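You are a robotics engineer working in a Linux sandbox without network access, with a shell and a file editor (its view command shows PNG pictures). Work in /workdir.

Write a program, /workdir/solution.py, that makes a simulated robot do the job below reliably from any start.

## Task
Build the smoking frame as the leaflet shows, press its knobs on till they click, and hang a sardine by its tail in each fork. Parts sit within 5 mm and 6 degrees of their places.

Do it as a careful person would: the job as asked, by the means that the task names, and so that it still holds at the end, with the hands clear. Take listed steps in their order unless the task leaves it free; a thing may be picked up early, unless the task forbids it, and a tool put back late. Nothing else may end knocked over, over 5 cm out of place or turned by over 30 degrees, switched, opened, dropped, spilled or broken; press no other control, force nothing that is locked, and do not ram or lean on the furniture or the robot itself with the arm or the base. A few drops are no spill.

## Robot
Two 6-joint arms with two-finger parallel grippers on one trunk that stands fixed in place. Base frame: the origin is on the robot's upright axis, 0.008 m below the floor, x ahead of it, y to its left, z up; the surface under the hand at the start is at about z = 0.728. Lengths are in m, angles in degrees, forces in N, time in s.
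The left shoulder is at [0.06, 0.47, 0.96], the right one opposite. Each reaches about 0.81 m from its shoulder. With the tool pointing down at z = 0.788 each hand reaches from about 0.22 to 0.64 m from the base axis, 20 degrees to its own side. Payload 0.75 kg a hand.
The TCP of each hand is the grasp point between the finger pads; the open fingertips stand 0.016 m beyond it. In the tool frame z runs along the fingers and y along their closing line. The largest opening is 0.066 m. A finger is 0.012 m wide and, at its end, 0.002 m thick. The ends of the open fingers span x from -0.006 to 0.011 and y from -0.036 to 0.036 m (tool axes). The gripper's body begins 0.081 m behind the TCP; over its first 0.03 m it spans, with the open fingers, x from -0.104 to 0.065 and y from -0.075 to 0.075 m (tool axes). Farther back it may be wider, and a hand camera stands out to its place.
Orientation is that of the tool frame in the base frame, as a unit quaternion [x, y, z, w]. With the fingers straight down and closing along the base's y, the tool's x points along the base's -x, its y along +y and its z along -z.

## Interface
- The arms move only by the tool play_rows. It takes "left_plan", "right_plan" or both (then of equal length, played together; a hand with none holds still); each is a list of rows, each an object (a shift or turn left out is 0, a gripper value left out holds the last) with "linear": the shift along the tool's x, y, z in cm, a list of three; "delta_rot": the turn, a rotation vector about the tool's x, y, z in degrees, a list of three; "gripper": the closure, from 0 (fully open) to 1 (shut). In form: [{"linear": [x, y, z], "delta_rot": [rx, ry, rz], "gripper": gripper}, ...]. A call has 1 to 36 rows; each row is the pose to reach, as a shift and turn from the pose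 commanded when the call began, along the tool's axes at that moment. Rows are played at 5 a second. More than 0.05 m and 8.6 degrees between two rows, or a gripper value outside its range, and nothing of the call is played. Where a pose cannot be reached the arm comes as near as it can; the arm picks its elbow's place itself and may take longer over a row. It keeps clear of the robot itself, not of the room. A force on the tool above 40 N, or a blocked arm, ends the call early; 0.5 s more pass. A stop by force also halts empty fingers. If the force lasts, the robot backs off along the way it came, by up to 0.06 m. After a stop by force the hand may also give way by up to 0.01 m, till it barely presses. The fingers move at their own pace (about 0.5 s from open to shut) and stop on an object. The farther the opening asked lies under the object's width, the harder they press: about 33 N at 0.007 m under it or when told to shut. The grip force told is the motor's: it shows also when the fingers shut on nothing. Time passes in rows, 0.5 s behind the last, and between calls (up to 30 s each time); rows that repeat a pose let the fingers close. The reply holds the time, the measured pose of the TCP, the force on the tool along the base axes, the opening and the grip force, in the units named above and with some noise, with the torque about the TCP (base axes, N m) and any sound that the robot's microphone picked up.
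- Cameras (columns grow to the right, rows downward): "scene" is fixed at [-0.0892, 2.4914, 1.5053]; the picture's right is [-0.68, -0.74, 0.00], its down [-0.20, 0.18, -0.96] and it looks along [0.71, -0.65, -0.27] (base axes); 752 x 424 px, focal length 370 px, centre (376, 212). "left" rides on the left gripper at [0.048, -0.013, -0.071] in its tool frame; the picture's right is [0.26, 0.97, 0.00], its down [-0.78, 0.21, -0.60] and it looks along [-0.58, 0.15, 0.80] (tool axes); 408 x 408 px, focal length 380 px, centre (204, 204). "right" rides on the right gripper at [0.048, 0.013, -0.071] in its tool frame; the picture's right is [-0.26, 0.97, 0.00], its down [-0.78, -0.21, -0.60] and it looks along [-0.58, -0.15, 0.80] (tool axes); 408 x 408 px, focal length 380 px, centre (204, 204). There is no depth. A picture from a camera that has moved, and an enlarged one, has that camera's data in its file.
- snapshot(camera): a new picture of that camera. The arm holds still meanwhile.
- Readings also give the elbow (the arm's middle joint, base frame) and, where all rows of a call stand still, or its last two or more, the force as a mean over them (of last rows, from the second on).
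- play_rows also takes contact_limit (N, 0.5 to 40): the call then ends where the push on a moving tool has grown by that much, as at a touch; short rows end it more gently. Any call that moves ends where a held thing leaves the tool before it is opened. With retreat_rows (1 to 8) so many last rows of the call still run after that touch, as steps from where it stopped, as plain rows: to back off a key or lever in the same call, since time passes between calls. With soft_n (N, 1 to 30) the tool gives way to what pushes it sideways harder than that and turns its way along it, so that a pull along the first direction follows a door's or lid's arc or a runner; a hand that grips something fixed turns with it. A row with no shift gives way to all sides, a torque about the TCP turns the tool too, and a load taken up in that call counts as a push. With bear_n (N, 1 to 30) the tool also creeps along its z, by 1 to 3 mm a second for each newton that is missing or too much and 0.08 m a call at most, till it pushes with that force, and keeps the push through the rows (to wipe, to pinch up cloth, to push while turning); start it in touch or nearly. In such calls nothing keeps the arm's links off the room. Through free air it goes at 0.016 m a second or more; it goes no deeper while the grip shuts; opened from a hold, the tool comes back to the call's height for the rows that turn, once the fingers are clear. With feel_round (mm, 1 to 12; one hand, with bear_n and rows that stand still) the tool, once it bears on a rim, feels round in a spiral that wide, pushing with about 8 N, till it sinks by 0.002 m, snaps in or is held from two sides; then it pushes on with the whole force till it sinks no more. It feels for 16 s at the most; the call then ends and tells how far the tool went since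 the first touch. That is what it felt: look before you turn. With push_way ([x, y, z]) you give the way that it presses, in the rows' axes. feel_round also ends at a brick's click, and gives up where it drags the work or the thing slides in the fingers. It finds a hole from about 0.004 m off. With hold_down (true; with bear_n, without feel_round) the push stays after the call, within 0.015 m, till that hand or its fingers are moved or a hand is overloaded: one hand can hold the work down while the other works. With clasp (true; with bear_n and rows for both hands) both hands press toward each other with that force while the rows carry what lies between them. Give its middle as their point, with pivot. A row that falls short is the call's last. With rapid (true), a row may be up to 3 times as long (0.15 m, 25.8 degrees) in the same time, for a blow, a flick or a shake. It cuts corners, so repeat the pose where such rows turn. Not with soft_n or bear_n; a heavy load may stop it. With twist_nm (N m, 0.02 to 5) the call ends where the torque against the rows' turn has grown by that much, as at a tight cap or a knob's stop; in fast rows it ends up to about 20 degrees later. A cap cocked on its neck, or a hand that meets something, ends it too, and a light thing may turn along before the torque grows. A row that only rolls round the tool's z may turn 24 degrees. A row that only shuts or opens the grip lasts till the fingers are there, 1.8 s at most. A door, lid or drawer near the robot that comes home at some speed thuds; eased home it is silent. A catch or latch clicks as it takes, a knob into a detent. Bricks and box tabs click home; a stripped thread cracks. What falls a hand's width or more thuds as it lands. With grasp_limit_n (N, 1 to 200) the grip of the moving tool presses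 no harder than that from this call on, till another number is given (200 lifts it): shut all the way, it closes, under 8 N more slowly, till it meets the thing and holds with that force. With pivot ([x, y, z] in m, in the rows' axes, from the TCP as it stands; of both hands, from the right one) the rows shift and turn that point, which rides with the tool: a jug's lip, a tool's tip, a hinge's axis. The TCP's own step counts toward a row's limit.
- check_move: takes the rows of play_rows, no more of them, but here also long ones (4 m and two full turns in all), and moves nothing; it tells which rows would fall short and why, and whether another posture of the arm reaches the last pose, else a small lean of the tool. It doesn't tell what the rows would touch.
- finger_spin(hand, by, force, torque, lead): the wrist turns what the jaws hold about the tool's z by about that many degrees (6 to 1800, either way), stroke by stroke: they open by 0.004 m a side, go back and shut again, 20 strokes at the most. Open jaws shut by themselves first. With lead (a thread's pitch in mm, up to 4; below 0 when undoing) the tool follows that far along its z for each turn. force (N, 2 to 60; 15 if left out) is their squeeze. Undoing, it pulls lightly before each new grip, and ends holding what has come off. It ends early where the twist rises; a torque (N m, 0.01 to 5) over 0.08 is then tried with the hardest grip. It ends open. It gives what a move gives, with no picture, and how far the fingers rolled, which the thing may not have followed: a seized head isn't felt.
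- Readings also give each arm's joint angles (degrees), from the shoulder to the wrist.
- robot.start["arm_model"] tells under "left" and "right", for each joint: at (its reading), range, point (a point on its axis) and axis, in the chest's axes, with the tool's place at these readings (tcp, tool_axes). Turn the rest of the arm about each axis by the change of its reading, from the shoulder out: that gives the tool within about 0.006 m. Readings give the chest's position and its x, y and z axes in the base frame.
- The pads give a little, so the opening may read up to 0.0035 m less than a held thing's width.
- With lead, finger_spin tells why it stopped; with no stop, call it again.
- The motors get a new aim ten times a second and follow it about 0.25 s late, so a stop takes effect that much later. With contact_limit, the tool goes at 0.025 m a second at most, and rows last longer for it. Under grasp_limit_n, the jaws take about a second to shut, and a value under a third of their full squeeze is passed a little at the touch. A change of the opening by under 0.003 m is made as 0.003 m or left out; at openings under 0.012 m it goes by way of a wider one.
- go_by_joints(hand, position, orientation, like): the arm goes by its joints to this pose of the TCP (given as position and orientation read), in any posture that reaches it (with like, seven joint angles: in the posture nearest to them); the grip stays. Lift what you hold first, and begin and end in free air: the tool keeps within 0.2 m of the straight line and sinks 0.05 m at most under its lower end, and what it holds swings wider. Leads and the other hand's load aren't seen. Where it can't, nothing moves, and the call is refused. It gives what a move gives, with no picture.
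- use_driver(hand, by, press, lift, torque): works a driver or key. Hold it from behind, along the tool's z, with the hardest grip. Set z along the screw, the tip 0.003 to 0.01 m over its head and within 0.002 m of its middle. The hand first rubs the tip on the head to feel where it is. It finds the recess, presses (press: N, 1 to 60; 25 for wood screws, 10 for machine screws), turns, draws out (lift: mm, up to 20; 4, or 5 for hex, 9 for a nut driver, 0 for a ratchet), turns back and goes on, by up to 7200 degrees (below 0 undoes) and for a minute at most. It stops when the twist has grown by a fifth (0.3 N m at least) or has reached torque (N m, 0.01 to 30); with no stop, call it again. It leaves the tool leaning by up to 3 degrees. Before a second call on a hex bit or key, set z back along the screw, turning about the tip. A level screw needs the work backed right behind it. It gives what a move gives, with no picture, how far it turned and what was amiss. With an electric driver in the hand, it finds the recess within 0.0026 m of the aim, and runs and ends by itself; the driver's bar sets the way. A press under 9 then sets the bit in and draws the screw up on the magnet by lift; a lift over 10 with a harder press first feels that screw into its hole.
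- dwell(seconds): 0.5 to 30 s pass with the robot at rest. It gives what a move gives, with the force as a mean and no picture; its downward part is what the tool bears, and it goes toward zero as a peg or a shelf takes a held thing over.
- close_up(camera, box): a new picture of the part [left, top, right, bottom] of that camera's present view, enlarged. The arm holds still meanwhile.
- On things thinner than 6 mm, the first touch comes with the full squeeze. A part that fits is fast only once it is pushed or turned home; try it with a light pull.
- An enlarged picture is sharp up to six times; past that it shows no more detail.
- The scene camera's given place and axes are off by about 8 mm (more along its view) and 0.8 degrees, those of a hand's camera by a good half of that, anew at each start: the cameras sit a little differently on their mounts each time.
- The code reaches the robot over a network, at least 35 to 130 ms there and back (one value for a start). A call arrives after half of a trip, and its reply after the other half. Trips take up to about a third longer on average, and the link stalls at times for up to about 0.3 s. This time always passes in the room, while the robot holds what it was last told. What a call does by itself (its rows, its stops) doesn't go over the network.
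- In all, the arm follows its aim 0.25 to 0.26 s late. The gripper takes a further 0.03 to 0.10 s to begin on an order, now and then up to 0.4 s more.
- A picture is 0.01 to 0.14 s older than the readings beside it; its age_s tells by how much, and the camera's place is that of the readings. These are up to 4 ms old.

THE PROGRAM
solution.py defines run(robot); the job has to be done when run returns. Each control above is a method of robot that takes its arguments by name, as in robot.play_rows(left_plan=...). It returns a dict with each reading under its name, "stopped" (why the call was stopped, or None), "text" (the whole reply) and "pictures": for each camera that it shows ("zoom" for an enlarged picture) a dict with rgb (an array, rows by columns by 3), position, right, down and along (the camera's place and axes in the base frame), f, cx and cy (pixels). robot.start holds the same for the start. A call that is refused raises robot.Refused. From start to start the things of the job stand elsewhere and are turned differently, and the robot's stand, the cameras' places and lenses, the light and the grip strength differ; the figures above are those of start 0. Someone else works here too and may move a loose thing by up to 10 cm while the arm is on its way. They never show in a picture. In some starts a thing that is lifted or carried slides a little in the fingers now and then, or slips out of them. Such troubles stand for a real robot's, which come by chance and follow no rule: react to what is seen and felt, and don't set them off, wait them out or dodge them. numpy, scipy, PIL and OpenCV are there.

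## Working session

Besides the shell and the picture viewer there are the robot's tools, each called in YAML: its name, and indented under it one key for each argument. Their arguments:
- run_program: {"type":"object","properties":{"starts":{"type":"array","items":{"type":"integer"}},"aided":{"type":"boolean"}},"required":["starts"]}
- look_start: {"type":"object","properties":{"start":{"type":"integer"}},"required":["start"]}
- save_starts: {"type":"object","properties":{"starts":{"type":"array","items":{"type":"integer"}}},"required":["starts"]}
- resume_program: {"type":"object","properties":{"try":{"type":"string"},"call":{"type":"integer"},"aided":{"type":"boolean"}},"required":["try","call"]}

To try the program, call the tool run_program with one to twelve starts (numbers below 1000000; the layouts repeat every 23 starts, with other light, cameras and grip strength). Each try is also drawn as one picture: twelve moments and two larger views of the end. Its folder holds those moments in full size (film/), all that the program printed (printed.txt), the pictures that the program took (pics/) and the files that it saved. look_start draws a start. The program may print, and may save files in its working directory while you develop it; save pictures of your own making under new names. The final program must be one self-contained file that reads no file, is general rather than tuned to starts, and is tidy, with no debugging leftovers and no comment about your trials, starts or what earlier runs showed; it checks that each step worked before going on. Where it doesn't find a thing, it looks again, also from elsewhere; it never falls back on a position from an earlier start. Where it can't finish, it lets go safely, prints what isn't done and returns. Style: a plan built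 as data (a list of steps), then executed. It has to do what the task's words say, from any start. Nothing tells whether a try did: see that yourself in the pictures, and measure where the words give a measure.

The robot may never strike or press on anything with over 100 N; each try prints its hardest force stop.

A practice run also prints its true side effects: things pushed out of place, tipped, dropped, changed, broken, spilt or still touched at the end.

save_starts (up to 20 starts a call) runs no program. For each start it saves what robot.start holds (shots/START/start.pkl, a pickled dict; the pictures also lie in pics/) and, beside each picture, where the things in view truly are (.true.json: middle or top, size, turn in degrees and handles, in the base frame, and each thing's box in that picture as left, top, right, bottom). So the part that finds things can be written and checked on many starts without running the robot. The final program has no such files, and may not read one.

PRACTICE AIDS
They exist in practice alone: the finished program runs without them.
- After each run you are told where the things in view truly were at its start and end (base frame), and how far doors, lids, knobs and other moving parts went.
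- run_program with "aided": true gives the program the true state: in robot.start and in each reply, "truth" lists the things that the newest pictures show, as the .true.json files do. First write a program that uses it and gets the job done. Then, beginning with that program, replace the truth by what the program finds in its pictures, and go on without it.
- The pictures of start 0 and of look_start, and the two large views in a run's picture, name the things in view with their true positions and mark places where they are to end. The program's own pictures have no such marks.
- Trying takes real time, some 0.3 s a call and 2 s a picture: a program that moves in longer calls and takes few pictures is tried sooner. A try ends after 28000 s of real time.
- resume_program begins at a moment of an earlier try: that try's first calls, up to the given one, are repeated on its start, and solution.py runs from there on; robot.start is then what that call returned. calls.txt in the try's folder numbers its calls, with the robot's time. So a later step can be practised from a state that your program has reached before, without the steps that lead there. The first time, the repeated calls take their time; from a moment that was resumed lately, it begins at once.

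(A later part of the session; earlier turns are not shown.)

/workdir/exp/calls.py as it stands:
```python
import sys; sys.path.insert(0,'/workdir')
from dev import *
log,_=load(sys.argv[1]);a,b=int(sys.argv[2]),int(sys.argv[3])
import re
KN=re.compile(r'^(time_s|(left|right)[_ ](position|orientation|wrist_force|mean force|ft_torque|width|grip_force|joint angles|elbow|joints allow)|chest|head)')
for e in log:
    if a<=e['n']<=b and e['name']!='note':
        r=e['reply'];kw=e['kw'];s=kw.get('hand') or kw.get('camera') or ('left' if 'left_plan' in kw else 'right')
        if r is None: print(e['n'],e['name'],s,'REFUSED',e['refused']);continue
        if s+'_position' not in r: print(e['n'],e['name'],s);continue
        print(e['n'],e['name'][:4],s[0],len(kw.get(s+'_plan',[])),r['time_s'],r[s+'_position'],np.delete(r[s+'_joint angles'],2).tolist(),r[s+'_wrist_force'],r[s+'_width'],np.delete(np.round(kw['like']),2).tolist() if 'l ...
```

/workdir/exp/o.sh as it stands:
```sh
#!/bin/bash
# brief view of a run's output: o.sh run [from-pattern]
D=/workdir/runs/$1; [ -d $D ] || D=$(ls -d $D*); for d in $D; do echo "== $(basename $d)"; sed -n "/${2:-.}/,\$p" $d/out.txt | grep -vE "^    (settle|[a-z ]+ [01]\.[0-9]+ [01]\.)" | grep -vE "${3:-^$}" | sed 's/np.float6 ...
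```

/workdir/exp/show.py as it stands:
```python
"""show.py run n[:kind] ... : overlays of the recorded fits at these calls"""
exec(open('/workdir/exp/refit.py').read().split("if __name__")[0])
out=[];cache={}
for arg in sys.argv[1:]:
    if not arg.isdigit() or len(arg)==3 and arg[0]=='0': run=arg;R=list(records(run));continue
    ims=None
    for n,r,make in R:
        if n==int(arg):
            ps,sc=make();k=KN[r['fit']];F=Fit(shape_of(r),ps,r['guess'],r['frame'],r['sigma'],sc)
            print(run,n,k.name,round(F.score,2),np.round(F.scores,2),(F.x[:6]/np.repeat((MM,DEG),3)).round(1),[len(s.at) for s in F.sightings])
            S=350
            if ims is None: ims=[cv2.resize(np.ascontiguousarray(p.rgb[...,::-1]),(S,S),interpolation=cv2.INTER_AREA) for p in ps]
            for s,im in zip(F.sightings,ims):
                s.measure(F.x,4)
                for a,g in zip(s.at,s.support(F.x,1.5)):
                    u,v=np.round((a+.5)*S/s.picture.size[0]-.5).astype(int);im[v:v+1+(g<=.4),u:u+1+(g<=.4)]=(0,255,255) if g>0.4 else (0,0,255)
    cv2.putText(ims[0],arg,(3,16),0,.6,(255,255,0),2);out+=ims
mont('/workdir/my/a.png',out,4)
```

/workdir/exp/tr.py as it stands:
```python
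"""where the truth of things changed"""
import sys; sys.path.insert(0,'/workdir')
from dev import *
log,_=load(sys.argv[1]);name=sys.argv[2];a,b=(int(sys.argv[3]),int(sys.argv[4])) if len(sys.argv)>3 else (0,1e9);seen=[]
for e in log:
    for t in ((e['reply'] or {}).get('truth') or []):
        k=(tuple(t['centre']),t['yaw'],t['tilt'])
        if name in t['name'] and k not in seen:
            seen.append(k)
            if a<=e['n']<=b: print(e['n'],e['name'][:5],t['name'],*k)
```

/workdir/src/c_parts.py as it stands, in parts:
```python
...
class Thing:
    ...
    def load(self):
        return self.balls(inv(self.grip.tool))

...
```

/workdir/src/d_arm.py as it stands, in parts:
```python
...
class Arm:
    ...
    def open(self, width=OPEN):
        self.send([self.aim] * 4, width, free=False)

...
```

```bash
cd /workdir && python3 exp/tr.py 023_start37 "fork bar" 325 400; python3 exp/calls.py 023_start37 345 349;  python3 exp/calls.py 023_start37 366 369; echo; python3 exp/tr.py 023_start13 "fork bar" 330 380; echo; python3 exp/tr.py 023_start19 "fork bar" 368 402;python3 exp/tr.py 023_start19 "post" 300 402; python3 exp/show.py 023_start19 378 383
```

```text
325 play_ fork bar (0.422, 0.123, 0.884) -174.0 82
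326 play_ fork bar (0.467, 0.179, 0.75) -176.0 20
346 play_ fork bar (0.467, 0.179, 0.75) -177.0 20
347 play_ fork bar (0.451, 0.192, 0.832) -180.0 17
348 play_ fork bar (0.456, 0.221, 0.744) 143.0 16
368 play_ fork bar (0.454, 0.22, 0.744) 143.0 17
369 play_ fork bar (0.456, 0.232, 0.817) 140.0 16
345 play l 8 813.0 [0.4854, 0.1958, 0.7541] [23.5, 40.2, 98.3, 50.4, 31.9, 67.6] [-4.0, 0.9, 3.1] 0.03  
346 play l 6 815.0 [0.4853, 0.1953, 0.7539] [23.5, 40.3, 98.3, 50.8, 32.0, 67.1] [-3.1, 2.2, 2.6] 0.0182  
347 play l 15 818.6 [0.4702, 0.2098, 0.8276] [22.3, 28.2, 102.8, 42.9, 38.6, 73.9] [8.4, -11.3, -6.5] 0.0172  
348 play l 36 822.8 [0.4243, 0.25, 0.9306] [18.7, 8.2, 111.5, 37.1, 49.3, 80.5] [1.1, -0.7, 0.4] 0.0  ['stopped in row 7 (left hand): the held thing left the tool; the commanded pose is now the measured one']
349 play l 4 824.4 [0.4233, 0.2502, 0.9306] [18.7, 8.2, 111.5, 37.1, 49.6, 80.5] [-0.6, -0.5, 0.3] 0.03  
366 play l 3 871.0 [0.4848, 0.222, 0.7459] [20.3, 49.5, 78.5, 29.2, 61.5, 51.3] [-0.2, 2.3, 0.9] 0.0299  
367 play l 3 872.2 [0.4848, 0.2219, 0.7459] [20.3, 49.5, 78.5, 29.2, 61.5, 51.3] [0.4, 2.1, 0.1] 0.0299  
368 play l 6 874.2 [0.4834, 0.2194, 0.7462] [20.5, 49.5, 78.5, 29.5, 61.6, 50.8] [0.8, 1.0, 0.9] 0.0182  
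369 play l 15 877.8 [0.4871, 0.2306, 0.8177] [19.4, 42.3, 76.6, 26.5, 71.4, 54.0] [-3.0, -3.8, -6.3] 0.0182  

348 play_ fork bar (0.451, 0.182, 0.804) 147.0 7
349 play_ fork bar (0.569, -0.015, 0.969) -158.0 28
350 go_by fork bar (0.578, -0.012, 0.979) -146.0 25
351 go_by fork bar (0.578, -0.005, 0.995) -134.0 20
352 play_ fork bar (0.518, -0.007, 0.975) -97.0 5
359 play_ fork bar (0.515, -0.008, 0.965) -98.0 2
360 play_ fork bar (0.516, -0.008, 0.967) -98.0 1
361 play_ fork bar (0.516, -0.007, 0.966) -97.0 1
362 play_ fork bar (0.516, -0.006, 0.966) -97.0 1
363 play_ fork bar (0.517, -0.007, 0.97) -97.0 1
364 play_ fork bar (0.516, -0.007, 0.96) -98.0 1
365 play_ fork bar (0.516, -0.007, 0.952) -98.0 1
366 play_ fork bar (0.517, -0.007, 0.944) -98.0 1
373 play_ fork bar (0.517, -0.007, 0.94) -97.0 0

368 play_ fork bar (0.263, 0.079, 0.8) -90.0 0
369 play_ fork bar (0.437, 0.017, 1.107) -78.0 41
370 go_by fork bar (0.498, 0.044, 1.119) -67.0 44
371 go_by fork bar (0.542, 0.079, 1.105) -56.0 41
372 play_ fork bar (0.488, 0.042, 0.964) -92.0 0
373 play_ fork bar (0.487, 0.042, 0.964) -92.0 0
385 play_ fork bar (0.548, 0.225, 1.037) 179.0 64
387 play_ fork bar (0.54, 0.261, 1.079) 170.0 76
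389 play_ fork bar (0.439, 0.1, 1.106) 68.0 85
391 play_ fork bar (0.354, 0.47, 1.164) -35.0 35
392 play_ fork bar (0.27, 0.507, 1.188) 15.0 14
400 play_ fork bar (0.398, 0.34, 0.733) -14.0 163
023_start19 378 post 0.57 [0.36 0.   0.61 0.  ] [-0.1 -0.   0.9  0.2  0.  -0. ] [15, 0, 168, 0]
023_start19 378 post 0.42 [0.   0.33 0.   0.71] [-1.  -0.4 -0.6  0.3  0.5  0. ] [0, 32, 0, 220]
023_start19 383 post 0.55 [0.63 0.   0.57 0.  ] [ 0.3  0.3  0.2 -0.  -0.   0. ] [169, 0, 193, 0]
023_start19 383 post 0.43 [0.   0.74 0.   0.51] [-0.8 -0.   2.   0.1  0.4  0. ] [0, 216, 0, 54]
```

View /workdir/my/a.png

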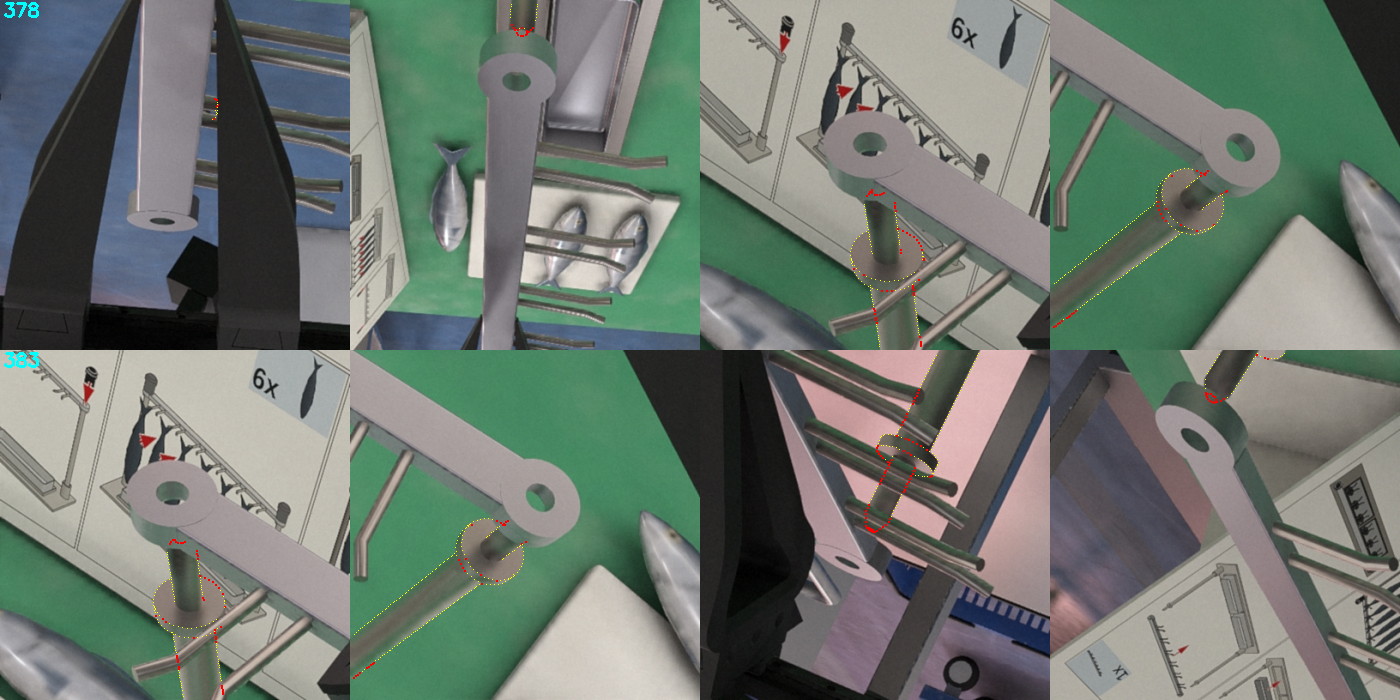

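```bash
cd /workdir && sed -n '/^class Sighting/,$p' src/b_vision.py
```

```text
class Sighting:
    """A shape in a picture; place(x) is its pose in the camera's frame for the unknowns x."""

    def __init__(self, picture, shape, place, others=()):
        self.picture, self.shape, self.place = picture, shape, place
        self.screens = picture.screens + [(other, inv(picture.camera) @ T, 0.6 * MM) for other, T in others]

    def pick(self, x, spacing=3.0):
        """Choose evenly spaced visible points of the outline."""
        picture, T = self.picture, self.place(x)
        points, steps = self.shape.outline(inv(T)[:3, 3])
        seen = apply(T, points)
        at = picture.pixels(seen)
        along = picture.pixels(apply(T, points + steps)) - at
        length = norm(along) * (picture.inside(at) & (seen[:, 2] > 0.02))
        spacing = max(spacing, length.sum() / 900)
        keep = np.flatnonzero(np.diff(np.floor(np.cumsum(length) / spacing), prepend=0) > 0)
        for shape, S, margin in [(self.shape, T, -0.2 * MM)] + self.screens:
            if len(keep):
                keep = keep[~shape.hides(inv(S)[:3, 3], apply(inv(S), seen[keep]), margin)]
        self.points, self.at, self.along = points[keep], at[keep], unit(along[keep])
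        self.normal = self.along[:, ::-1] * (1, -1)

    def measure(self, x, reach):
        """Find the edges that cross the outline's normals within reach pixels."""
        self.pick(x)
        if not len(self.points):
            self.offsets = self.strength = np.zeros((0, 1))
            return
        s = np.arange(-reach - 1, reach + 1.1, 0.5)
        grid = (self.at[:, None, None] + s[None, :, None, None] * self.normal[:, None, None]
                + vec(-2.6, -1.3, 0, 1.3, 2.6)[None, None, :, None] * self.along[:, None, None])
        colours = self.picture.sample(grid)
        profile = colours.mean(2)
        slope = norm(profile[:, 2:] - profile[:, :-2])
        sideways = norm(colours[:, 2:-2, 3:].mean(2) - colours[:, 2:-2, :2].mean(2)) / 4
        before, here, after = slope[:, :-2], slope[:, 1:-1], slope[:, 2:]
        clear = np.maximum(here - sideways, 0) * ((here >= before) & (here > after))
        strength = clear ** 2 / (clear ** 2 + (1.3 * self.picture.faint) ** 2)
        offsets = s[2:-2] + 0.25 * np.clip((after - before) / (2 * here - before - after + 1e-6), -1, 1)
        best = np.argsort(-strength, axis=1)[:, :6]
        self.offsets = np.take_along_axis(offsets, best, 1)
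        self.strength = np.take_along_axis(strength, best, 1)

    def directions(self):
        """Which of the twelve edge maps belongs to each point."""
        return np.round(np.arctan2(self.normal[:, 1], self.normal[:, 0]) * 12 / math.pi).astype(int) % 12

    def travel(self, x):
        """How far each point has moved along its normal since it was picked."""
        return ((self.picture.pixels(apply(self.place(x), self.points)) - self.at) * self.normal).sum(1)

    def support(self, x, width=1.0):
        """For each point, how well an edge of the picture agrees with it (0 to 1)."""
        miss = self.offsets - self.travel(x)[:, None]
        return (self.strength * np.exp(-0.5 * (miss / width) ** 2)).max(1)


def slide(sightings, x, reach, blur=2):
    """The shift in pixels that best lays the outlines of one picture on its edges, and its score."""
    maps = sightings[0].picture.edge_maps(blur)
    height, width = maps.shape[1:]
    total, count = np.zeros((2 * reach + 1,) * 2, np.float32), 0
    for s in sightings:
        s.pick(x, 2.0 + blur)
        bins = s.directions()
        for (u, v), k in zip(np.round(s.at).astype(int) - reach, bins):
            patch = maps[k, max(v, 0):min(v + len(total), height), max(u, 0):min(u + len(total), width)]
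            total[max(-v, 0):max(-v, 0) + patch.shape[0], max(-u, 0):max(-u, 0) + patch.shape[1]] += patch
        count += len(bins)
    v, u = np.unravel_index(total.argmax(), total.shape)
    return vec(u - reach, v - reach), total.max() / max(count, 1)


def refine(sightings, x, sigma, widths=(4, 2.5, 1.5, 1.0, 0.7)):
    """Pull the outlines onto the nearest edges; the unknowns are expected within sigma of zero."""
    x, sigma = np.array(x, float), np.asarray(sigma, float)
    for width in widths:
        for s in sightings:
            s.measure(x, int(2.5 * width + 2))
        rates = [slopes(s.travel, x, sigma) for s in sightings]
        for _ in range(4):
            H, g = np.eye(len(x)), -x / sigma
            for s, J in zip(sightings, rates):
                miss = s.offsets - s.travel(x)[:, None]
                odds = s.strength * np.exp(-0.5 * (miss / width) ** 2)
                share = odds / (odds.sum(1, keepdims=True) + 0.15) * 0.3 / width ** 2
                H += J.T @ (J * share.sum(1)[:, None])
                g += J.T @ (share * miss).sum(1)
            x = x + np.linalg.solve(H, g) * sigma
    return x, H / np.outer(sigma, sigma)


class Fit:
    """Where pictures show a shape that is expected within sigma (mm, degrees, in a frame) of a guess.

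    The unknowns are a twist in that frame and a slight turn of the camera at each of its stands.
    """

    def __init__(self, shape, pictures, guess, frame, sigma, others=()):
        self.frame, self.local, self.wobble = frame, inv(frame) @ guess, pictures[0].wobble
        self.sigma = np.maximum(sigma, 0.01) * np.repeat((MM, DEG), 3)
        first = [next(k for k, other in enumerate(pictures) if max(gap(other.camera, p.camera)) < 0.003) for p in pictures]
        self.stands = dict(zip(pictures, np.unique(first, return_inverse=True)[1]))
        self.sightings = [Sighting(p, shape, functools.partial(self.place, p, inv(p.camera)), others) for p in pictures]
        self.x = np.zeros(6 + 2 * len(set(first)))
        self.search()
        self.x, _ = refine(self.sightings, self.x, np.r_[self.sigma, np.full(len(self.x) - 6, self.wobble)], (2.0, 1.3, 0.9))
        self.pose = frame @ twist(self.x) @ self.local
        agreed = [s.support(self.x, 1.5) for s in self.sightings]
        self.scores = [a.sum() / (len(a) + 10) for a in agreed]
        self.score = self.weakest(np.concatenate(agreed))

    def weakest(self, agreed):
        """The share of agreeing points among those that fix the shape along its worst direction."""
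        across = np.vstack([unit(np.cross(s.picture.rays(s.at), s.picture.rays(s.at + s.along))) for s in self.sightings])
        shares = linalg.eigvalsh(across.T * agreed @ across + 2.4 * np.eye(3), across.T @ across + 3 * np.eye(3))
        return min(shares[0], agreed.sum() / (len(agreed) + 15))

    def turn(self, picture, x):
        k = 6 + 2 * self.stands[picture]
        return pose(rotation=rot((x[k], x[k + 1], 0)))

    def place(self, picture, to_camera, x):
        return self.turn(picture, x) @ to_camera @ self.frame @ twist(x) @ self.local

    def anchor(self, known):
        """Move the pictures' cameras so that the shape shows in its known pose; other things are then measured against it."""
        for picture in self.stands:
            picture.camera = known @ inv(self.pose) @ picture.camera @ inv(self.turn(picture, self.x))
            picture.wobble = 0.01 * DEG

    def search(self, count=2500):
        """Sample twists from coarse to fine for the one that lays the outlines best on the edges."""
        rng, sigma = np.random.default_rng(0), self.sigma
        views, stiffness = [], np.zeros((6, 6))
        for s in self.sightings:
            s.pick(self.x)
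            use = np.arange(0, len(s.points), 1 + len(s.points) // 160)
            if len(use) > 3:
                points = apply(self.local, s.points[use])
                views.append((s.picture, inv(s.picture.camera) @ self.frame, points, s.directions()[use]))
                J = slopes(lambda x: apply(twist(x), points).ravel(), np.zeros(6), sigma)
                stiffness += J.T @ J / len(points) / len(self.sightings)

        if not views:
            return

        def agreement(picture, edges, seen, directions):
            u, v = np.moveaxis(np.clip(picture.pixels(seen) + 0.5, 0, picture.size - 1).astype(int), -1, 0)
            return edges[directions, v, u].sum(1)

        samples = rng.normal(size=(2 * count, 6)) * rng.uniform(0.2, 1.8, (2 * count, 1))
        coarsest = np.clip(0.22 * math.sqrt(np.linalg.eigvalsh(stiffness)[-1]), 0.8 * MM, 4 * MM)
        for blur in np.geomspace(coarsest, 0.5 * MM, 3):
            maps = [p.edge_maps(max(1, round(blur * p.f / apply(T, points)[:, 2].mean()))) for p, T, points, _ in views]
            stray = np.linalg.cholesky(np.linalg.inv(stiffness / blur ** 2 + 4 * np.eye(6)))
            for _ in range(3):
                turns = Rotation.from_rotvec(samples[:, 3:] * sigma[3:]).as_matrix()
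                scores = -0.5 * (samples ** 2).sum(1)
                for (p, T, points, directions), edges in zip(views, maps):
                    seen = points @ (T[:3, :3] @ turns).transpose(0, 2, 1) + apply(T, samples[:, :3] * sigma[:3])[:, None]
                    scores += agreement(p, edges, seen, directions)
                elite = samples[np.argsort(-scores)[:count // 25]]
                steps = rng.normal(size=(count, 6)) * np.where(rng.random((count, 6)) < 0.12, 4, 0.6)
                samples = np.vstack([elite, np.repeat(elite, 25, 0) + steps @ stray.T])
        self.x[:6] = samples[0] * sigma
        wobbles = np.array(list(itertools.product(np.linspace(-3, 3, 25), repeat=2)))
        turns = Rotation.from_rotvec(np.pad(wobbles, ((0, 0), (0, 1))) * self.wobble).as_matrix()
        for stand in set(self.stands.values()):
            scores = -1.5 * (wobbles ** 2).sum(1)
            for (p, T, points, directions), edges in zip(views, maps):
                if self.stands[p] == stand:
                    scores += agreement(p, edges, apply(T @ twist(self.x), points) @ turns.transpose(0, 2, 1), directions)
            self.x[6 + 2 * stand:8 + 2 * stand] = wobbles[scores.argmax()] * self.wobble
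```

```bash
cd /workdir && exp/o.sh 023_start7 "sardine at" "^ *(lag|state|Not)" | cut -c1-130 | awk 'NR<=150'
```

```text
== 023_start7
the sardine at -29 try 1 call 402
 fit 408 sardine [ 1. 0.3 0.7 -0. 0. -0. ] 0.75
 shut 33.8
 put left None call 412
the sardine at -29 try 2 call 418
 fit 421 sardine [-0.4 0.4 -0.9 -0. -0. 0.2] 0.64
 shut 33.6
 put right ((0.4), ([ 60., 42., 96., 75., -52., -44.])) call 425
 fit 435 anchor [0.3 0.7 0.5 0. 0.1 0.1] 0.81
 fit 435 sardine [ 0.3 -0.8 -0.3 -0.8 2.2 -0.7] 0.76
 hover off 1.4 2.5
 fit 445 anchor [-0.5 -0.5 -0.2 -0.1 0.2 0. ] 0.77
 fit 445 sardine [ 0.3 0.6 -0.6 0.3 0.1 0.3] 0.78
 end off [0.5482 0.3219]
 fit 453 anchor [ 0. -2.2 0.1 1.2 0.1 0. ] 0.77
 fit 453 sardine [ 0.2 -2.4 -1. -1.6 0.2 2. ] 0.73
 sits [ 0.2 -2.4 -1. -1.6 0.2 2. ]
the sardine at +29 try 1 call 453
 fit 460 sardine [-0.2 0.7 -0.6 -0. 0. 0.2] 0.78
 shut 33.6
 put right ((1.2), ([ 56., 42., 108., 57., -63., -25.])) call 464
 fit 474 anchor [-0.2 -1.6 -0.6 0.2 -0.1 0. ] 0.73
 fit 474 sardine [-2.3 -0.1 -1.2 -1.2 1. -0.1] 0.73
 hover off 1.5 1.7
 fit 484 anchor [ 0.7 -0.4 0.4 0.9 0. -0.1] 0.69
 fit 484 sardine [-0.1 0.1 -0.9 -0.5 0.5 -0.1] 0.7
 end off [1.686 1.3703]
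 fit 492 anchor [-0.7 -0.4 0.1 0.3 0. 0. ] 0.74
 fit 492 sardine [ 0.2 0.8 -1.6 -2.8 -0.1 -1.2] 0.73
 sits [ 0.2 0.8 -1.6 -2.8 -0.1 -1.2]
the sardine at -87 try 1 call 492
 fit 499 sardine [ 0.9 -2.3 0.1 -0. -0. -0.3] 0.7
 shut 33.6
 put left ((1.9), ([ 66., 58., 63., -83., 66., -63.])) call 503
 fit 511 anchor [-0.1 -0.4 -0.6 0.1 -0. -0.3] 0.61
 fit 511 sardine [ 1.6 0. -2.1 -1.8 -0.7 1.1] 0.66
 hover off 2.7 2.2
 fit 521 anchor [ 0.1 0.5 -0.2 0.1 0.1 -0. ] 0.64
 fit 521 sardine [ 0.2 -0.4 -0.1 1.6 -0.2 -0.5] 0.53
 end off [0.9584 1.997 ]
 fit 528 anchor [ 0.7 0.1 0.2 0.3 -0.1 0.1] 0.65
 fit 528 sardine [-0. 1.4 -1.3 -3.3 0.1 0.8] 0.73
 sits [-0. 1.4 -1.3 -3.3 0.1 0.8]
the sardine at +87 try 1 call 528
 fit 532 sardine [-0.7 -0.4 -1.5 -0. 0. 1.7] 0.81
 shut 33.6
 put right ((1.2), ([ 50., 39., 118., 48., -66., -17.])) call 537
 fit 547 anchor [-0.3 -0.5 -0.2 -0.1 0.1 0.3] 0.78
 fit 547 sardine [-2.7 0.4 -2. -0.4 1.1 0.2] 0.7
 hover off 2.4 1.5
 fit 558 anchor [ 0.3 0.1 -0.2 -0. -0.1 0. ] 0.69
 fit 558 sardine [-0.2 -0.4 -0.5 -0.1 0.2 -0. ] 0.72
 end off [0.5997 0.4977]
 fit 568 anchor [ 0.7 0.5 -0.3 0.1 0. 0.1] 0.75
 fit 568 sardine [-0.6 3.2 -0.8 -3.8 -0.2 1. ] 0.71
 sits [-0.6 3.2 -0.8 -3.8 -0.2 1. ]
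the sardine at -145 try 1 call 568
 fit 578 sardine [ 0.9 -1.4 0.5 -0. -0. -0.4] 0.79
 shut 31.9
 put left ((0.4), ([ 65., 46., 84., -88., 64., -53.])) call 583
 fit 591 anchor [-2.5 0.6 -2.4 -0.4 -0. -0.4] 0.71
 fit 591 sardine [ 4.7 1.9 -2.2 -0.5 0.2 1.3] 0.49
 hover off 6.9 1.3
 LOST base 601
 LOST base 607
the sardine at -145: the base is not to be seen where it was expected
the sardine at -145 try 2 call 607
 sweep 6 622
 inspected 0.7 [ 0.4898 -0.0885 0.7204]
 put left ((0.4), ([ 64., 46., 85., -88., 63., -51.])) call 627
 LOST base 635
 LOST base 640
the sardine at -145: the base is not to be seen where it was expected
the sardine at -145 try 3 call 640
 sweep 6 655
 put left ((0.7), ([ 64., 45., 87., -88., 63., -50.])) call 656
the sardine at -145 try 4 call 661
 fit 663 sardine [-3.6 -0.1 -0. -0. 0. 0.4] 0.74
 shut 34.2
 put left ((0.6), ([ 64., 47., 86., -89., 63., -49.])) call 667
 LOST base 674
 LOST base 680
the sardine at -145: the base is not to be seen where it was expected
the sardine at -145 try 5 call 680
 sweep 6 694
 inspected 0.5 [ 0.4893 -0.0802 0.7188]
 inspected 0.59 [ 0.4894 -0.0798 0.7191]
 put left ((1.1), ([ 63., 45., 89., -89., 61., -49.])) call 709
 LOST base 717
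 LOST base 722
the sardine at -145: the base is not to be seen where it was expected
the sardine at -145 try 6 call 722
 sweep 6 737
 inspected 0.39 [ 0.4869 -0.0709 0.7156]
 sweep 10 763
 inspected 0.42 [ 0.4901 -0.0679 0.7134]
 sweep 21 812
 inspected 0.33 [ 0.4906 -0.0904 0.7149]
the sardine at -145: the base is not to be seen where it was expected
the sardine at -145 try 7 call 816
 sweep 6 831
 inspected 0.42 [ 0.491 -0.0721 0.7135]
 inspected 0.28 [ 0.4952 -0.1015 0.7122]
 sweep 10 862
 inspected 0.38 [ 0.4904 -0.0664 0.7114]
 inspected 0.28 [ 0.4954 -0.1087 0.7124]
 sweep 21 919
 inspected 0.32 [ 0.4921 -0.0673 0.7121]
 inspected 0.26 [ 0.4946 -0.1069 0.7138]
the sardine at -145: the base is not to be seen where it was expected
the sardine at -145 try 8 call 934
 sweep 6 949
 inspected 0.36 [ 0.4879 -0.0707 0.7169]
 inspected 0.42 [ 0.4911 -0.0713 0.7143]
 sweep 10 979
 inspected 0.41 [ 0.4903 -0.0706 0.7126]
 sweep 21 1042
 inspected 0.29 [ 0.4909 -0.0669 0.7122]
the sardine at -145: the base is not to be seen where it was expected
the sardine at -145 try 9 call 1049
 sweep 6 1066
 inspected 0.41 [ 0.4927 -0.0711 0.7127]
 sweep 10 1098
 sweep 6 1112
 inspected 0.32 [ 0.481 -0.068 0.7045]
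 inspected 0.24 [ 0.4938 -0.0969 0.714 ]
 sweep 10 1144
 inspected 0.4 [ 0.4911 -0.0713 0.7124]
 inspected 0.32 [ 0.4904 -0.0959 0.7147]
 sweep 21 1201
 inspected 0.42 [ 0.4906 -0.0723 0.7139]
the sardine at -145: the base is not to be seen where it was expected
Giving up: the sardine at -145 was tried 9 times
END 1206 cpu 368
```

```bash
cd /workdir && python3 exp/tr.py 023_start7 "fork bar" 400 1300 | head -20; python3 exp/tr.py 023_start7 "base" 400 1300 | head;  python3 exp/calls.py 023_start7 591 597; python3 exp/show.py 023_start7 591 601 607
```

```text
446 play_ fork bar (0.487, -0.09, 0.935) -83.0 1
477 play_ fork bar (0.487, -0.09, 0.935) -83.0 2
478 play_ fork bar (0.486, -0.09, 0.935) -83.0 2
593 play_ fork bar (0.486, -0.089, 0.935) -83.0 2
594 play_ fork bar (0.487, -0.088, 0.935) -83.0 1
595 play_ fork bar (0.489, -0.089, 0.935) -83.0 1
596 play_ fork bar (0.488, -0.09, 0.935) -83.0 1
599 play_ fork bar (0.488, -0.089, 0.935) -83.0 1
608 play_ fork bar (0.486, -0.09, 0.935) -83.0 1
591 close_up right
592 play l 10 1445.1 [0.4352, 0.0717, 0.86] [66.3, 45.0, 87.4, -82.8, 68.0, -53.3] [-2.7, 4.9, 0.8] 0.0319  
593 play l 9 1447.5 [0.4449, 0.0717, 0.8601] [65.2, 45.3, 86.7, -83.6, 66.9, -54.0] [-2.3, 3.0, 1.0] 0.0319  
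594 play l 9 1450.0 [0.4548, 0.0724, 0.8607] [64.1, 45.7, 85.8, -84.2, 65.9, -54.4] [-2.6, 3.2, 1.4] 0.0319  
595 play l 9 1452.4 [0.4645, 0.0722, 0.8628] [63.1, 46.0, 84.7, -84.9, 65.1, -55.1] [-3.4, 3.4, 2.0] 0.0319  
596 play r 27 1459.0 [0.3353, -0.1194, 1.0023] [39.7, -1.0, 113.9, 46.1, 40.5, -19.0] [3.9, 2.0, 0.9] 0.0659  
597 close_up right
023_start7 591 base 0.71 [0.68 0.   0.81 0.76] [-2.5  0.6 -2.4 -0.4 -0.  -0.4] [367, 0, 548, 472]
023_start7 591 sardine 0.51 [0.55 0.72 0.59 0.51] [ 4.5  1.1 -1.5 -0.3 -0.7  0.2] [180, 136, 176, 151]
023_start7 601 base 0.45 [0.58 0.   0.67 0.6 ] [-0.9  2.  -3.2 -1.  -0.5  0.5] [562, 0, 650, 356]
023_start7 607 base 0.42 [0.68 0.63 0.54 0.  ] [ 0.   2.6 -2.1 -1.1 -0.7  0.5] [651, 356, 527, 0]
```

View /workdir/my/a.png

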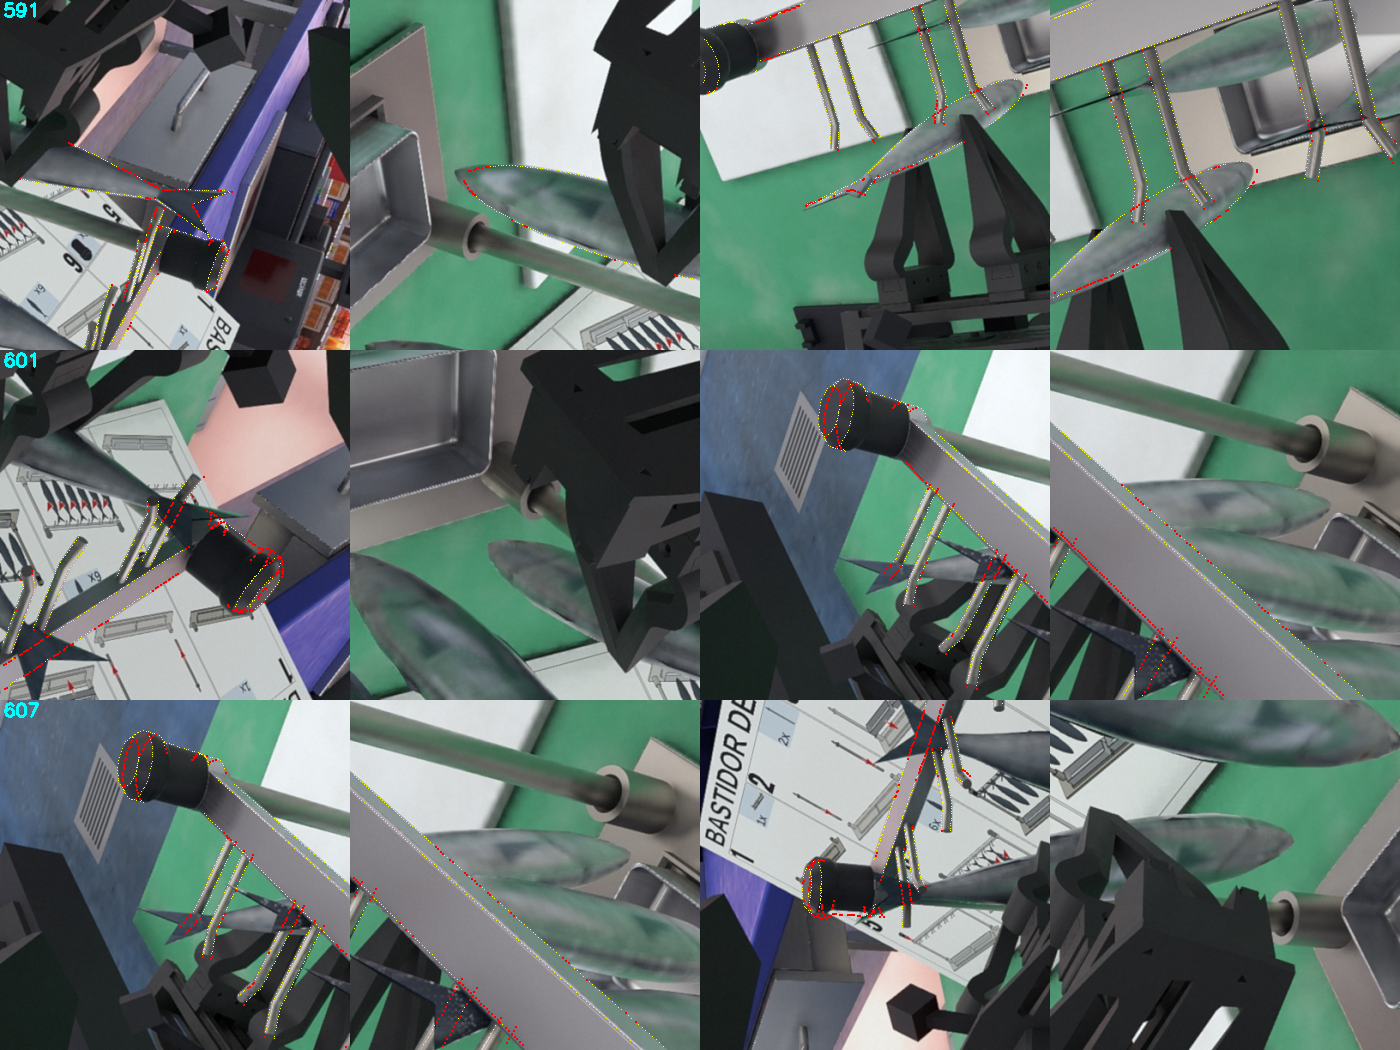

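```bash
cd /workdir && exp/o.sh 023_start13 "sardine at" "^ *(lag|state|Not)" | cut -c1-130 | awk 'NR<=70'; exp/o.sh 023_start2 "sardine at" "^ *(lag|state|Not)" | cut -c1-130 | awk 'NR<=60'; python3 - <<'E'
import json,glob
for s in (0,1,7,13,24,30):
    f=glob.glob(f'/workdir/shots/{s}/pics/*scene*.true.json')[0]
    d=json.load(open(f)); d=d if isinstance(d,list) else d.get('things',d)
    print(s,[t['size'] for t in d if 'sardine' in t['name']])
E
```

```text
== 023_start13
the sardine at -29 try 1 call 457
 fit 463 sardine [-1. 0.3 -1.2 -0. 0. 0.1] 0.8
 shut 34.0
 put right ((3.9), ([ 62., 64., 40., -64., 64., 94.])) call 467
 fit 475 anchor [ 0.4 0.6 0.3 -0. -0. -0.1] 0.74
 fit 475 sardine [-1.4 -1.3 0.9 -0.7 2.8 -1.5] 0.71
 hover off 1.8 3.5
 fit 485 anchor [ 0. 0.3 0.6 0.2 0. -0.1] 0.72
 fit 485 sardine [-0.3 0.2 -0.3 0.3 0.1 0.1] 0.66
 end off [0.7892 0.3939]
 fit 493 anchor [-0.2 -2.1 -0.5 1.5 0.1 0. ] 0.63
 fit 493 sardine [ 0.1 -14.6 0.2 -2.4 -0. -0.5] 0.65
 sits [ 0.1 -14.6 0.2 -2.4 -0. -0.5]
the sardine at +29 try 1 call 493
the sardine at +29: no hand can bring the sardine at +29
the sardine at +29 try 2 call 493
the sardine at +29: no hand can bring the sardine at +29
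the sardine at +29 try 3 call 493
the sardine at +29: no hand can bring the sardine at +29
the sardine at +29 try 4 call 493
the sardine at +29: no hand can bring the sardine at +29
the sardine at +29 try 5 call 493
the sardine at +29: no hand can bring the sardine at +29
the sardine at +29 try 6 call 493
the sardine at +29: no hand can bring the sardine at +29
the sardine at +29 try 7 call 493
the sardine at +29: no hand can bring the sardine at +29
the sardine at +29 try 8 call 493
the sardine at +29: no hand can bring the sardine at +29
the sardine at +29 try 9 call 493
the sardine at +29: no hand can bring the sardine at +29
Giving up: the sardine at +29 was tried 9 times
END 495 cpu 208
== 023_start2
the sardine at -29 try 1 call 418
 fit 424 sardine [-0.3 -1.7 -0.1 -0. -0. -0.5] 0.78
 shut 33.9
 put left ((3.8), ([ 55., 56., 80., 70., -70., -42.])) call 428
the sardine at -29: no free way for the left arm
the sardine at -29 try 2 call 428
 put left ((3.8), ([ 55., 56., 80., 70., -70., -42.])) call 428
the sardine at -29: no free way for the left arm
the sardine at -29 try 3 call 428
 put left ((4.1), ([ 55., 56., 80., 70., -70., -42.])) call 428
the sardine at -29 try 4 call 434
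 fit 436 sardine [-0.3 -1. -0.5 -0. -0. -0.1] 0.82
 shut 33.6
 put left ((4.6), ([ 54., 47., 80., 90., -54., -59.])) call 440
the sardine at -29: no free way for the left arm
the sardine at -29 try 5 call 440
 put left ((5.4), ([ 54., 47., 80., 90., -54., -59.])) call 440
the sardine at -29: no free way for the left arm
the sardine at -29 try 6 call 440
 put left ((4.3), ([ 54., 47., 80., 90., -54., -59.])) call 440
the sardine at -29 try 7 call 446
 fit 448 sardine [ 0.4 0.3 -1.3 -0. 0. 0.6] 0.75
 shut 34.2
 put left ((3.4), ([ 55., 56., 79., -110., 70., -41.])) call 453
the sardine at -29: no free way for the left arm
the sardine at -29 try 8 call 453
 put left ((3.3), ([ 55., 56., 79., -110., 70., -41.])) call 453
the sardine at -29: no free way for the left arm
the sardine at -29 try 9 call 453
 put left ((3.3), ([ 55., 56., 79., -110., 70., -41.])) call 453
Giving up: the sardine at -29 was tried 9 times
END 459 cpu 169
0 [[0.187, 0.036, 0.019], [0.187, 0.036, 0.019], [0.187, 0.036, 0.019], [0.187, 0.036, 0.019], [0.187, 0.036, 0.019], [0.187, 0.036, 0.019]]
1 [[0.187, 0.036, 0.019], [0.187, 0.036, 0.019], [0.187, 0.036, 0.019], [0.187, 0.036, 0.019], [0.187, 0.036, 0.019], [0.187, 0.036, 0.019]]
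7 [[0.187, 0.036, 0.019], [0.187, 0.036, 0.019], [0.187, 0.036, 0.019], [0.187, 0.036, 0.019], [0.187, 0.036, 0.019], [0.187, 0.036, 0.019]]
13 [[0.187, 0.036, 0.019], [0.187, 0.036, 0.019], [0.187, 0.036, 0.019], [0.187, 0.036, 0.019], [0.187, 0.036, 0.019], [0.187, 0.036, 0.019]]
24 [[0.187, 0.036, 0.019], [0.187, 0.036, 0.019], [0.187, 0.036, 0.019], [0.187, 0.036, 0.019], [0.187, 0.036, 0.019], [0.187, 0.036, 0.019]]
30 [[0.187, 0.036, 0.019], [0.187, 0.036, 0.019], [0.187, 0.036, 0.019], [0.187, 0.036, 0.019], [0.187, 0.036, 0.019], [0.187, 0.036, 0.019]]
```

```bash
cd /workdir && cat exp/t31.py exp/truthlib.py build.sh; sed -n '1,/^class Sighting/p' src/b_vision.py; python3 exp/tr.py 023_start13 sardine 476 495; python3 exp/calls.py 023_start13 476 489
```

```text
import os; os.environ['OMP_NUM_THREADS']='1';os.environ['OPENBLAS_NUM_THREADS']='1'
import sys; sys.path.insert(0,'/workdir')
from off import *
exec(open('exp/truthlib.py').read())
LAY,BS=pickle.load(open('my/lay.pkl','rb'));KN={k.name:k for k in NAMES.values()}
log,pics=load('016')
def world(s):
    L=Lookout(Fake(log,pics));B=BS[s];R=L.room;R.table=B[2,3];R.unknown=[]
    R.things=[Thing(KN[n],B@T) for n,T in LAY[s%23] if n!='leaflet']
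    b=[t.middle for t in R.all(BOARD)];bar=R.all(BAR)[0];M=flat_pose(*bar.pose[:2,3],R.table,yaw_of(bar.pose)+math.pi/2)
    R.mat=bundle([block(M,(-100,-600,-999),(600,600,999))])
    F=Frame();F.base=R.all(BASE)[0]
    return L,F,Planner(R)
def one(s):
    L,F,P=world(s);R=L.room;out=[];t0=time.time()
    for st in F.steps:
        steps=[x for x in F.steps if x.kind is st.kind and not x.thing];things=[t for t in R.all(st.kind) if t not in F.whole()]
        try:
            c=P.choose(steps,things);th=c.thing;p=P.putting(c.arm,st)(c.grip)
            out.append(f'{c.arm.side[0]}{c.cost:<2.0f}' if p else 'rel')
        except Trouble:
            if not things: out.append('---');continue
            th=things[0];pk=any(P.picks(a,t) for a in R.arms for t in things);pt=any(f(g) for f in[P.putting(a,st) for a in R.arms] for g in st.kind.grips)
            out.append('REL' if pk and pt else 'PUT' if pk else 'PIK' if pt else 'NON')
        st.thing=th;th.pose=st.seat(th)
    return f'{s:3d} L{s%23:<2d} {BS[s][0,3]:.2f} {BS[s][1,3]:+.2f} {yaw_of(BS[s])/DEG:4.0f} '+' '.join(out)+f' {time.time()-t0:.0f}s'
if __name__=='__main__':
    import multiprocessing as mp
    ss=[int(a) for a in sys.argv[1:]] or sorted([s for s in BS if BS[s] is not None],key=lambda s:(s%23,s))
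    with mp.Pool(2) as p:
        for r in p.imap(one,ss): print(r,flush=True)

NAMES={'frame base':BASE,'frame post':POST,'drip trough':TROUGH,'fork bar':BAR,'lock knob':KNOB,'brined sardine':SARDINE,'bar rest':REST,'post cradle':CRADLE,'brining board':BOARD,'leaflet':LEAFLET}
def truth_thing(t,shift=0):
    k=NAMES.get(t['name'])
    if k is None: return None
    Y=flat_pose(*(vec(*t['centre'])+shift),t['yaw']*DEG)
    if k is POST: T=Y@pose(rotation=rot(-EX*t['tilt']*DEG))@pose((0,0,-.1175))
    elif k is BAR: T=Y@pose((0,.022,-.006))
    elif k is SARDINE: T=Y
    else: T=Y@pose((0,0,-t['size'][2]/2))
    return Thing(k,T)
#!/bin/bash
cd /workdir; cat src/[a-y]_*.py exp/truthlib.py exp/dbg.py $1 exp/harness.py > solution.py; python3 -m py_compile solution.py


# ---------------------------------------------------------------------------
# Vision: shapes are fitted to the edges in pictures
# ---------------------------------------------------------------------------

class Shape:
    """A rigid thing as sharp edges, round bodies and convex solids; built in millimetres."""

    def __init__(self):
        self.edges = np.zeros((0, 6))
        self.rounds = np.zeros((0, 13))
        self.solids = []

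    def path(self, corners, closed=False):
        corners = np.array(corners, float)
        for a, b in zip(corners, np.roll(corners, -1, 0) if closed else corners[1:]):
            n = max(1, round(norm(b - a)))
            step = np.tile((b - a) / n, (n, 1))
            middles = a + step * (np.arange(n)[:, None] + 0.5)
            self.edges = np.vstack([self.edges, np.hstack([middles, step]) * MM])

    def solid(self, corners):
        corners = np.array(corners, float).reshape(-1, 3) * MM
        hull = ConvexHull(corners)
        self.solids.append((corners[hull.vertices], np.unique(hull.equations.round(6), axis=0)))

    def box(self, low, high):
        self.solid(list(itertools.product(*zip(low, high))))

    @staticmethod
    def circle(centre, radius, axis=EZ, count=48):
        R = axes_zy(axis, EY if abs(unit(axis)[1]) < 0.9 else EX)
        t = np.arange(count)[:, None] * 2 * math.pi / count
        return np.asarray(centre, float) + radius * (np.cos(t) * R[:, 0] + np.sin(t) * R[:, 1])

    def ring(self, centre, radius, axis=EZ):
        self.path(self.circle(centre, radius, axis), closed=True)

    def cone(self, a, b, radius_a, radius_b, flat=1.0, solid=True):
        """A round body from a to b; flat squeezes it along z."""
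        a, b = vec(*a), vec(*b)
        R = axes_zy(b - a, EY if abs(unit(b - a)[1]) < 0.9 else EX)
        u, v = R[:, 0] * flat, R[:, 1]
        n = max(1, round(norm(b - a)))
        t = (np.arange(n)[:, None] + 0.5) / n
        r = radius_a + t * (radius_b - radius_a)
        rows = np.hstack([a + t * (b - a), r * u, r * v, np.tile((b - a) / n, (n, 1))]) * MM
        self.rounds = np.vstack([self.rounds, np.hstack([rows, (radius_b - radius_a) / n / r])])
        if solid:
            t = np.arange(10)[:, None] * math.pi / 5
            rim = np.cos(t) * u + np.sin(t) * v
            self.solid([a + radius_a * rim, b + radius_b * rim])

    def turned(self, profile, rings, at=(0, 0)):
        """A body turned about z from its radii and heights; rings names the corners that show as edges."""
        for (radius_a, a), (radius_b, b) in zip(profile, profile[1:]):
            if a != b:
                self.cone((*at, a), (*at, b), radius_a, radius_b)
        for k in rings:
            self.ring((*at, profile[k][1]), profile[k][0])

    def add(self, other, T):
        """Take in another shape that stands in this pose."""
        def moved(rows):
            ways = rows[:, 3:].reshape(-1, rows.shape[1] // 3 - 1, 3) @ T[:3, :3].T
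            return np.hstack([apply(T, rows[:, :3]), *ways.swapaxes(0, 1)])
        self.edges = np.vstack([self.edges, moved(other.edges)])
        self.rounds = np.vstack([self.rounds, np.hstack([moved(other.rounds[:, :12]), other.rounds[:, 12:]])])
        self.solids += [(apply(T, corners), planes @ inv(T)) for corners, planes in other.solids]

    def outline(self, eye):
        """Points and steps along all edges and silhouettes, as seen from the eye."""
        c, u, v, step, growth = np.split(self.rounds, [3, 6, 9, 12], axis=1)
        a, b, w = (((eye - c) * d).sum(1) / (d * d).sum(1) for d in (u, v, step))
        cosine = (1 + growth[:, 0] * w) / np.maximum(np.hypot(a, b), 1e-9)
        parts = [self.edges]
        for side in (1, -1):
            t = (np.arctan2(b, a) + side * np.arccos(np.clip(cosine, -1, 1)))[:, None]
            out = np.cos(t) * u + np.sin(t) * v
            parts.append(np.hstack([c + out, step + growth * out])[np.abs(cosine) < 0.97])
        rows = np.vstack(parts)
        return rows[:, :3], rows[:, 3:]

    def hides(self, eye, points, margin=-0.2 * MM):
        """Which of the points the solids, grown by the margin, hide from the eye."""
        hidden, rays = np.zeros(len(points), bool), unit(points - eye)
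        for corners, planes in self.solids:
            toward = unit(corners.mean(0) - eye)
            if (rays @ toward).max() < (unit(corners - eye) @ toward).min() - 0.002:
                continue
            start = planes[:, :3] @ eye + planes[:, 3] - margin
            rate = (points - eye) @ planes[:, :3].T + 1e-12
            t = -start / rate
            enter = np.where(rate < 0, t, 0).max(1)
            leave = np.where(rate > 0, t, 1).min(1)
            hidden |= np.maximum(enter, 0) < np.minimum(leave, 1)
        return hidden


def edge_filter(angle):
    """The slope across an edge whose normal has this angle, smoothed along the edge."""
    v, u = np.mgrid[-5:6, -5:6]
    across, along = u * math.cos(angle) + v * math.sin(angle), v * math.cos(angle) - u * math.sin(angle)
    kernel = across * np.exp(-0.5 * ((across / 0.7) ** 2 + (along / 2.0) ** 2))
    return (kernel / (kernel * across).sum()).astype(np.float32)


EDGE_FILTERS = [edge_filter(k * math.pi / 12) for k in range(12)]


class Picture:
    """A picture with its lens, its camera's estimated pose and what stands in the way in it."""

    def __init__(self, data, camera):
        self.rgb = np.asarray(data["rgb"])
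        self.f = data["f"]
        self.centre = vec(data["cx"], data["cy"]) - 0.5
        self.size = vec(*self.rgb.shape[1::-1])
        self.camera, self.wobble = camera, 0.11 * DEG
        self.screens, self.opening = [], None
        self.smooth = cv2.GaussianBlur(self.rgb.astype(np.float32), (0, 0), 0.7)

    def pixels(self, points):
        """Where points given in the camera's frame show."""
        return points[..., :2] / np.maximum(points[..., 2:], 1e-4) * self.f + self.centre

    def project(self, points):
        return self.pixels(apply(inv(self.camera), points))

    def rays(self, pixels):
        flat = (np.asarray(pixels, float) - self.centre) / self.f
        return np.concatenate([flat, np.ones_like(flat[..., :1])], -1) @ self.camera[:3, :3].T

    def on_plane(self, pixels, z):
        rays = self.rays(pixels)
        return self.camera[:3, 3] + rays * (z - self.camera[2, 3]) / rays[..., 2:]

    def inside(self, pixels, border=3):
        return np.all((pixels >= border) & (pixels <= self.size - 1 - border), axis=-1)

    def sample(self, pixels, image=None):
        image = self.smooth if image is None else image
        grid = pixels.astype(np.float32).reshape(len(pixels), -1, 2)
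        values = cv2.remap(image, grid, None, cv2.INTER_LINEAR, borderMode=cv2.BORDER_REPLICATE)
        return values.reshape(pixels.shape[:-1] + image.shape[2:])

    def open_view(self):
        """1 where neither the fingers nor anything else known stands before the camera."""
        mask = np.ones(self.rgb.shape[:2], np.float32)
        for shape, T, _ in self.screens:
            for corners, _ in shape.solids:
                seen = apply(T, corners)
                if seen[:, 2].max() > 0.01:
                    pixels = self.pixels(np.maximum(seen, (-9, -9, 0.005)))
                    cv2.fillConvexPoly(mask, cv2.convexHull(pixels.round().astype(np.int32)), 0)
        return cv2.erode(mask, np.ones((11, 11)))

    def shows(self, points):
        """Which points, given in the camera's frame, lie in the open part of the view."""
        if self.opening is None:
            self.opening = self.open_view()
        pixels = self.pixels(points)
        return self.inside(pixels) & (points[..., 2] > 0.03) & (self.sample(pixels, self.opening) > 0.99)

    def swing(self, point, shift):
        """The turn about the camera that moves a point in its frame by so many pixels."""
        return rot(np.cross(unit(point), unit(point / point[2] + np.r_[shift, 0] / self.f)))

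    def faint(self):
        """The slope of the faintest edge that stands out of this picture's grain."""
        slope = norm(cv2.filter2D(self.smooth, -1, EDGE_FILTERS[0]))
        return max(2.0, 4.0 * np.median(slope[self.smooth.max(2) > np.percentile(self.smooth.max(2), 50) - 1]))

    def ridges(self):
        """For twelve directions of a normal, how clearly an edge runs through each pixel (0 to 255)."""
        slope = [norm(cv2.filter2D(self.smooth, -1, kernel)) for kernel in EDGE_FILTERS]
        ridges = []
        for k, here in enumerate(slope):
            u, v = math.cos(k * math.pi / 12), math.sin(k * math.pi / 12)
            beside = [cv2.warpAffine(here, np.array([[1, 0, s * u], [0, 1, s * v]]), here.shape[::-1]) for s in (1, -1)]
            clear = np.maximum(here - 1.5 * slope[k - 6], 0) * (here >= np.maximum(*beside))
            ridges.append(255 * clear ** 2 / (clear ** 2 + self.faint ** 2))
        return np.array(ridges, np.uint8)

    def edge_maps(self, blur):
        """The ridges, spread over so many pixels (0 to 1)."""
        disc = cv2.getStructuringElement(cv2.MORPH_ELLIPSE, (2 * blur + 1,) * 2)
        return np.array([cv2.GaussianBlur(cv2.dilate(r, disc), (0, 0), 0.6 * blur) for r in self.ridges], np.float32) / 255


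class Sighting:
476 play_ brined sardine (0.488, 0.026, 0.876) 157.0 91
477 play_ brined sardine (0.498, 0.026, 0.876) 156.0 91
478 play_ brined sardine (0.508, 0.024, 0.876) 160.0 91
479 play_ brined sardine (0.518, 0.022, 0.875) 157.0 91
486 play_ brined sardine (0.513, 0.023, 0.872) -170.0 91
487 play_ brined sardine (0.505, 0.024, 0.872) -180.0 91
488 play_ brined sardine (0.5, 0.025, 0.873) 177.0 90
476 play r 9 1094.2 [0.4833, 0.0226, 0.8641] [64.7, 62.1, 46.3, -68.2, 68.2, 100.4] [-5.1, -8.7, 0.6] 0.034  
477 play r 9 1096.6 [0.4937, 0.022, 0.8638] [63.7, 63.4, 43.8, -68.0, 67.8, 98.8] [-5.4, -8.8, 1.1] 0.034  
478 play r 8 1098.8 [0.5031, 0.0202, 0.8632] [62.8, 64.3, 42.0, -67.7, 67.3, 97.6] [-5.1, -9.1, 0.7] 0.034  
479 play r 9 1101.2 [0.5133, 0.0186, 0.8628] [61.9, 65.6, 39.6, -67.3, 66.9, 96.0] [-4.9, -10.2, 1.0] 0.034  
480 play l 8 1103.9 [0.5579, 0.3782, 1.0133] [-4.7, 34.6, 58.0, 41.8, 96.8, -115.2] [2.3, 0.4, 2.4] 0.0659  
481 close_up left
482 close_up left
483 play l 16 1107.8 [0.4285, 0.2208, 1.017] [13.7, 11.8, 97.5, 53.7, 74.1, -34.1] [5.0, -0.9, -0.8] 0.0659  
484 close_up left
485 close_up left
486 play r 4 1111.5 [0.5128, 0.0177, 0.8622] [61.9, 65.5, 39.6, -67.2, 67.1, 95.8] [0.3, -0.8, -0.4] 0.049  
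487 play r 12 1114.5 [0.4602, 0.0265, 0.8892] [67.0, 58.3, 49.0, -67.3, 71.0, 99.9] [4.6, 9.6, -2.7] 0.049  
488 play l 15 1118.6 [0.5375, 0.2795, 0.983] [6.7, 33.5, 65.4, 41.8, 87.7, -100.0] [-2.6, 0.0, -0.1] 0.0659  
489 close_up left
```

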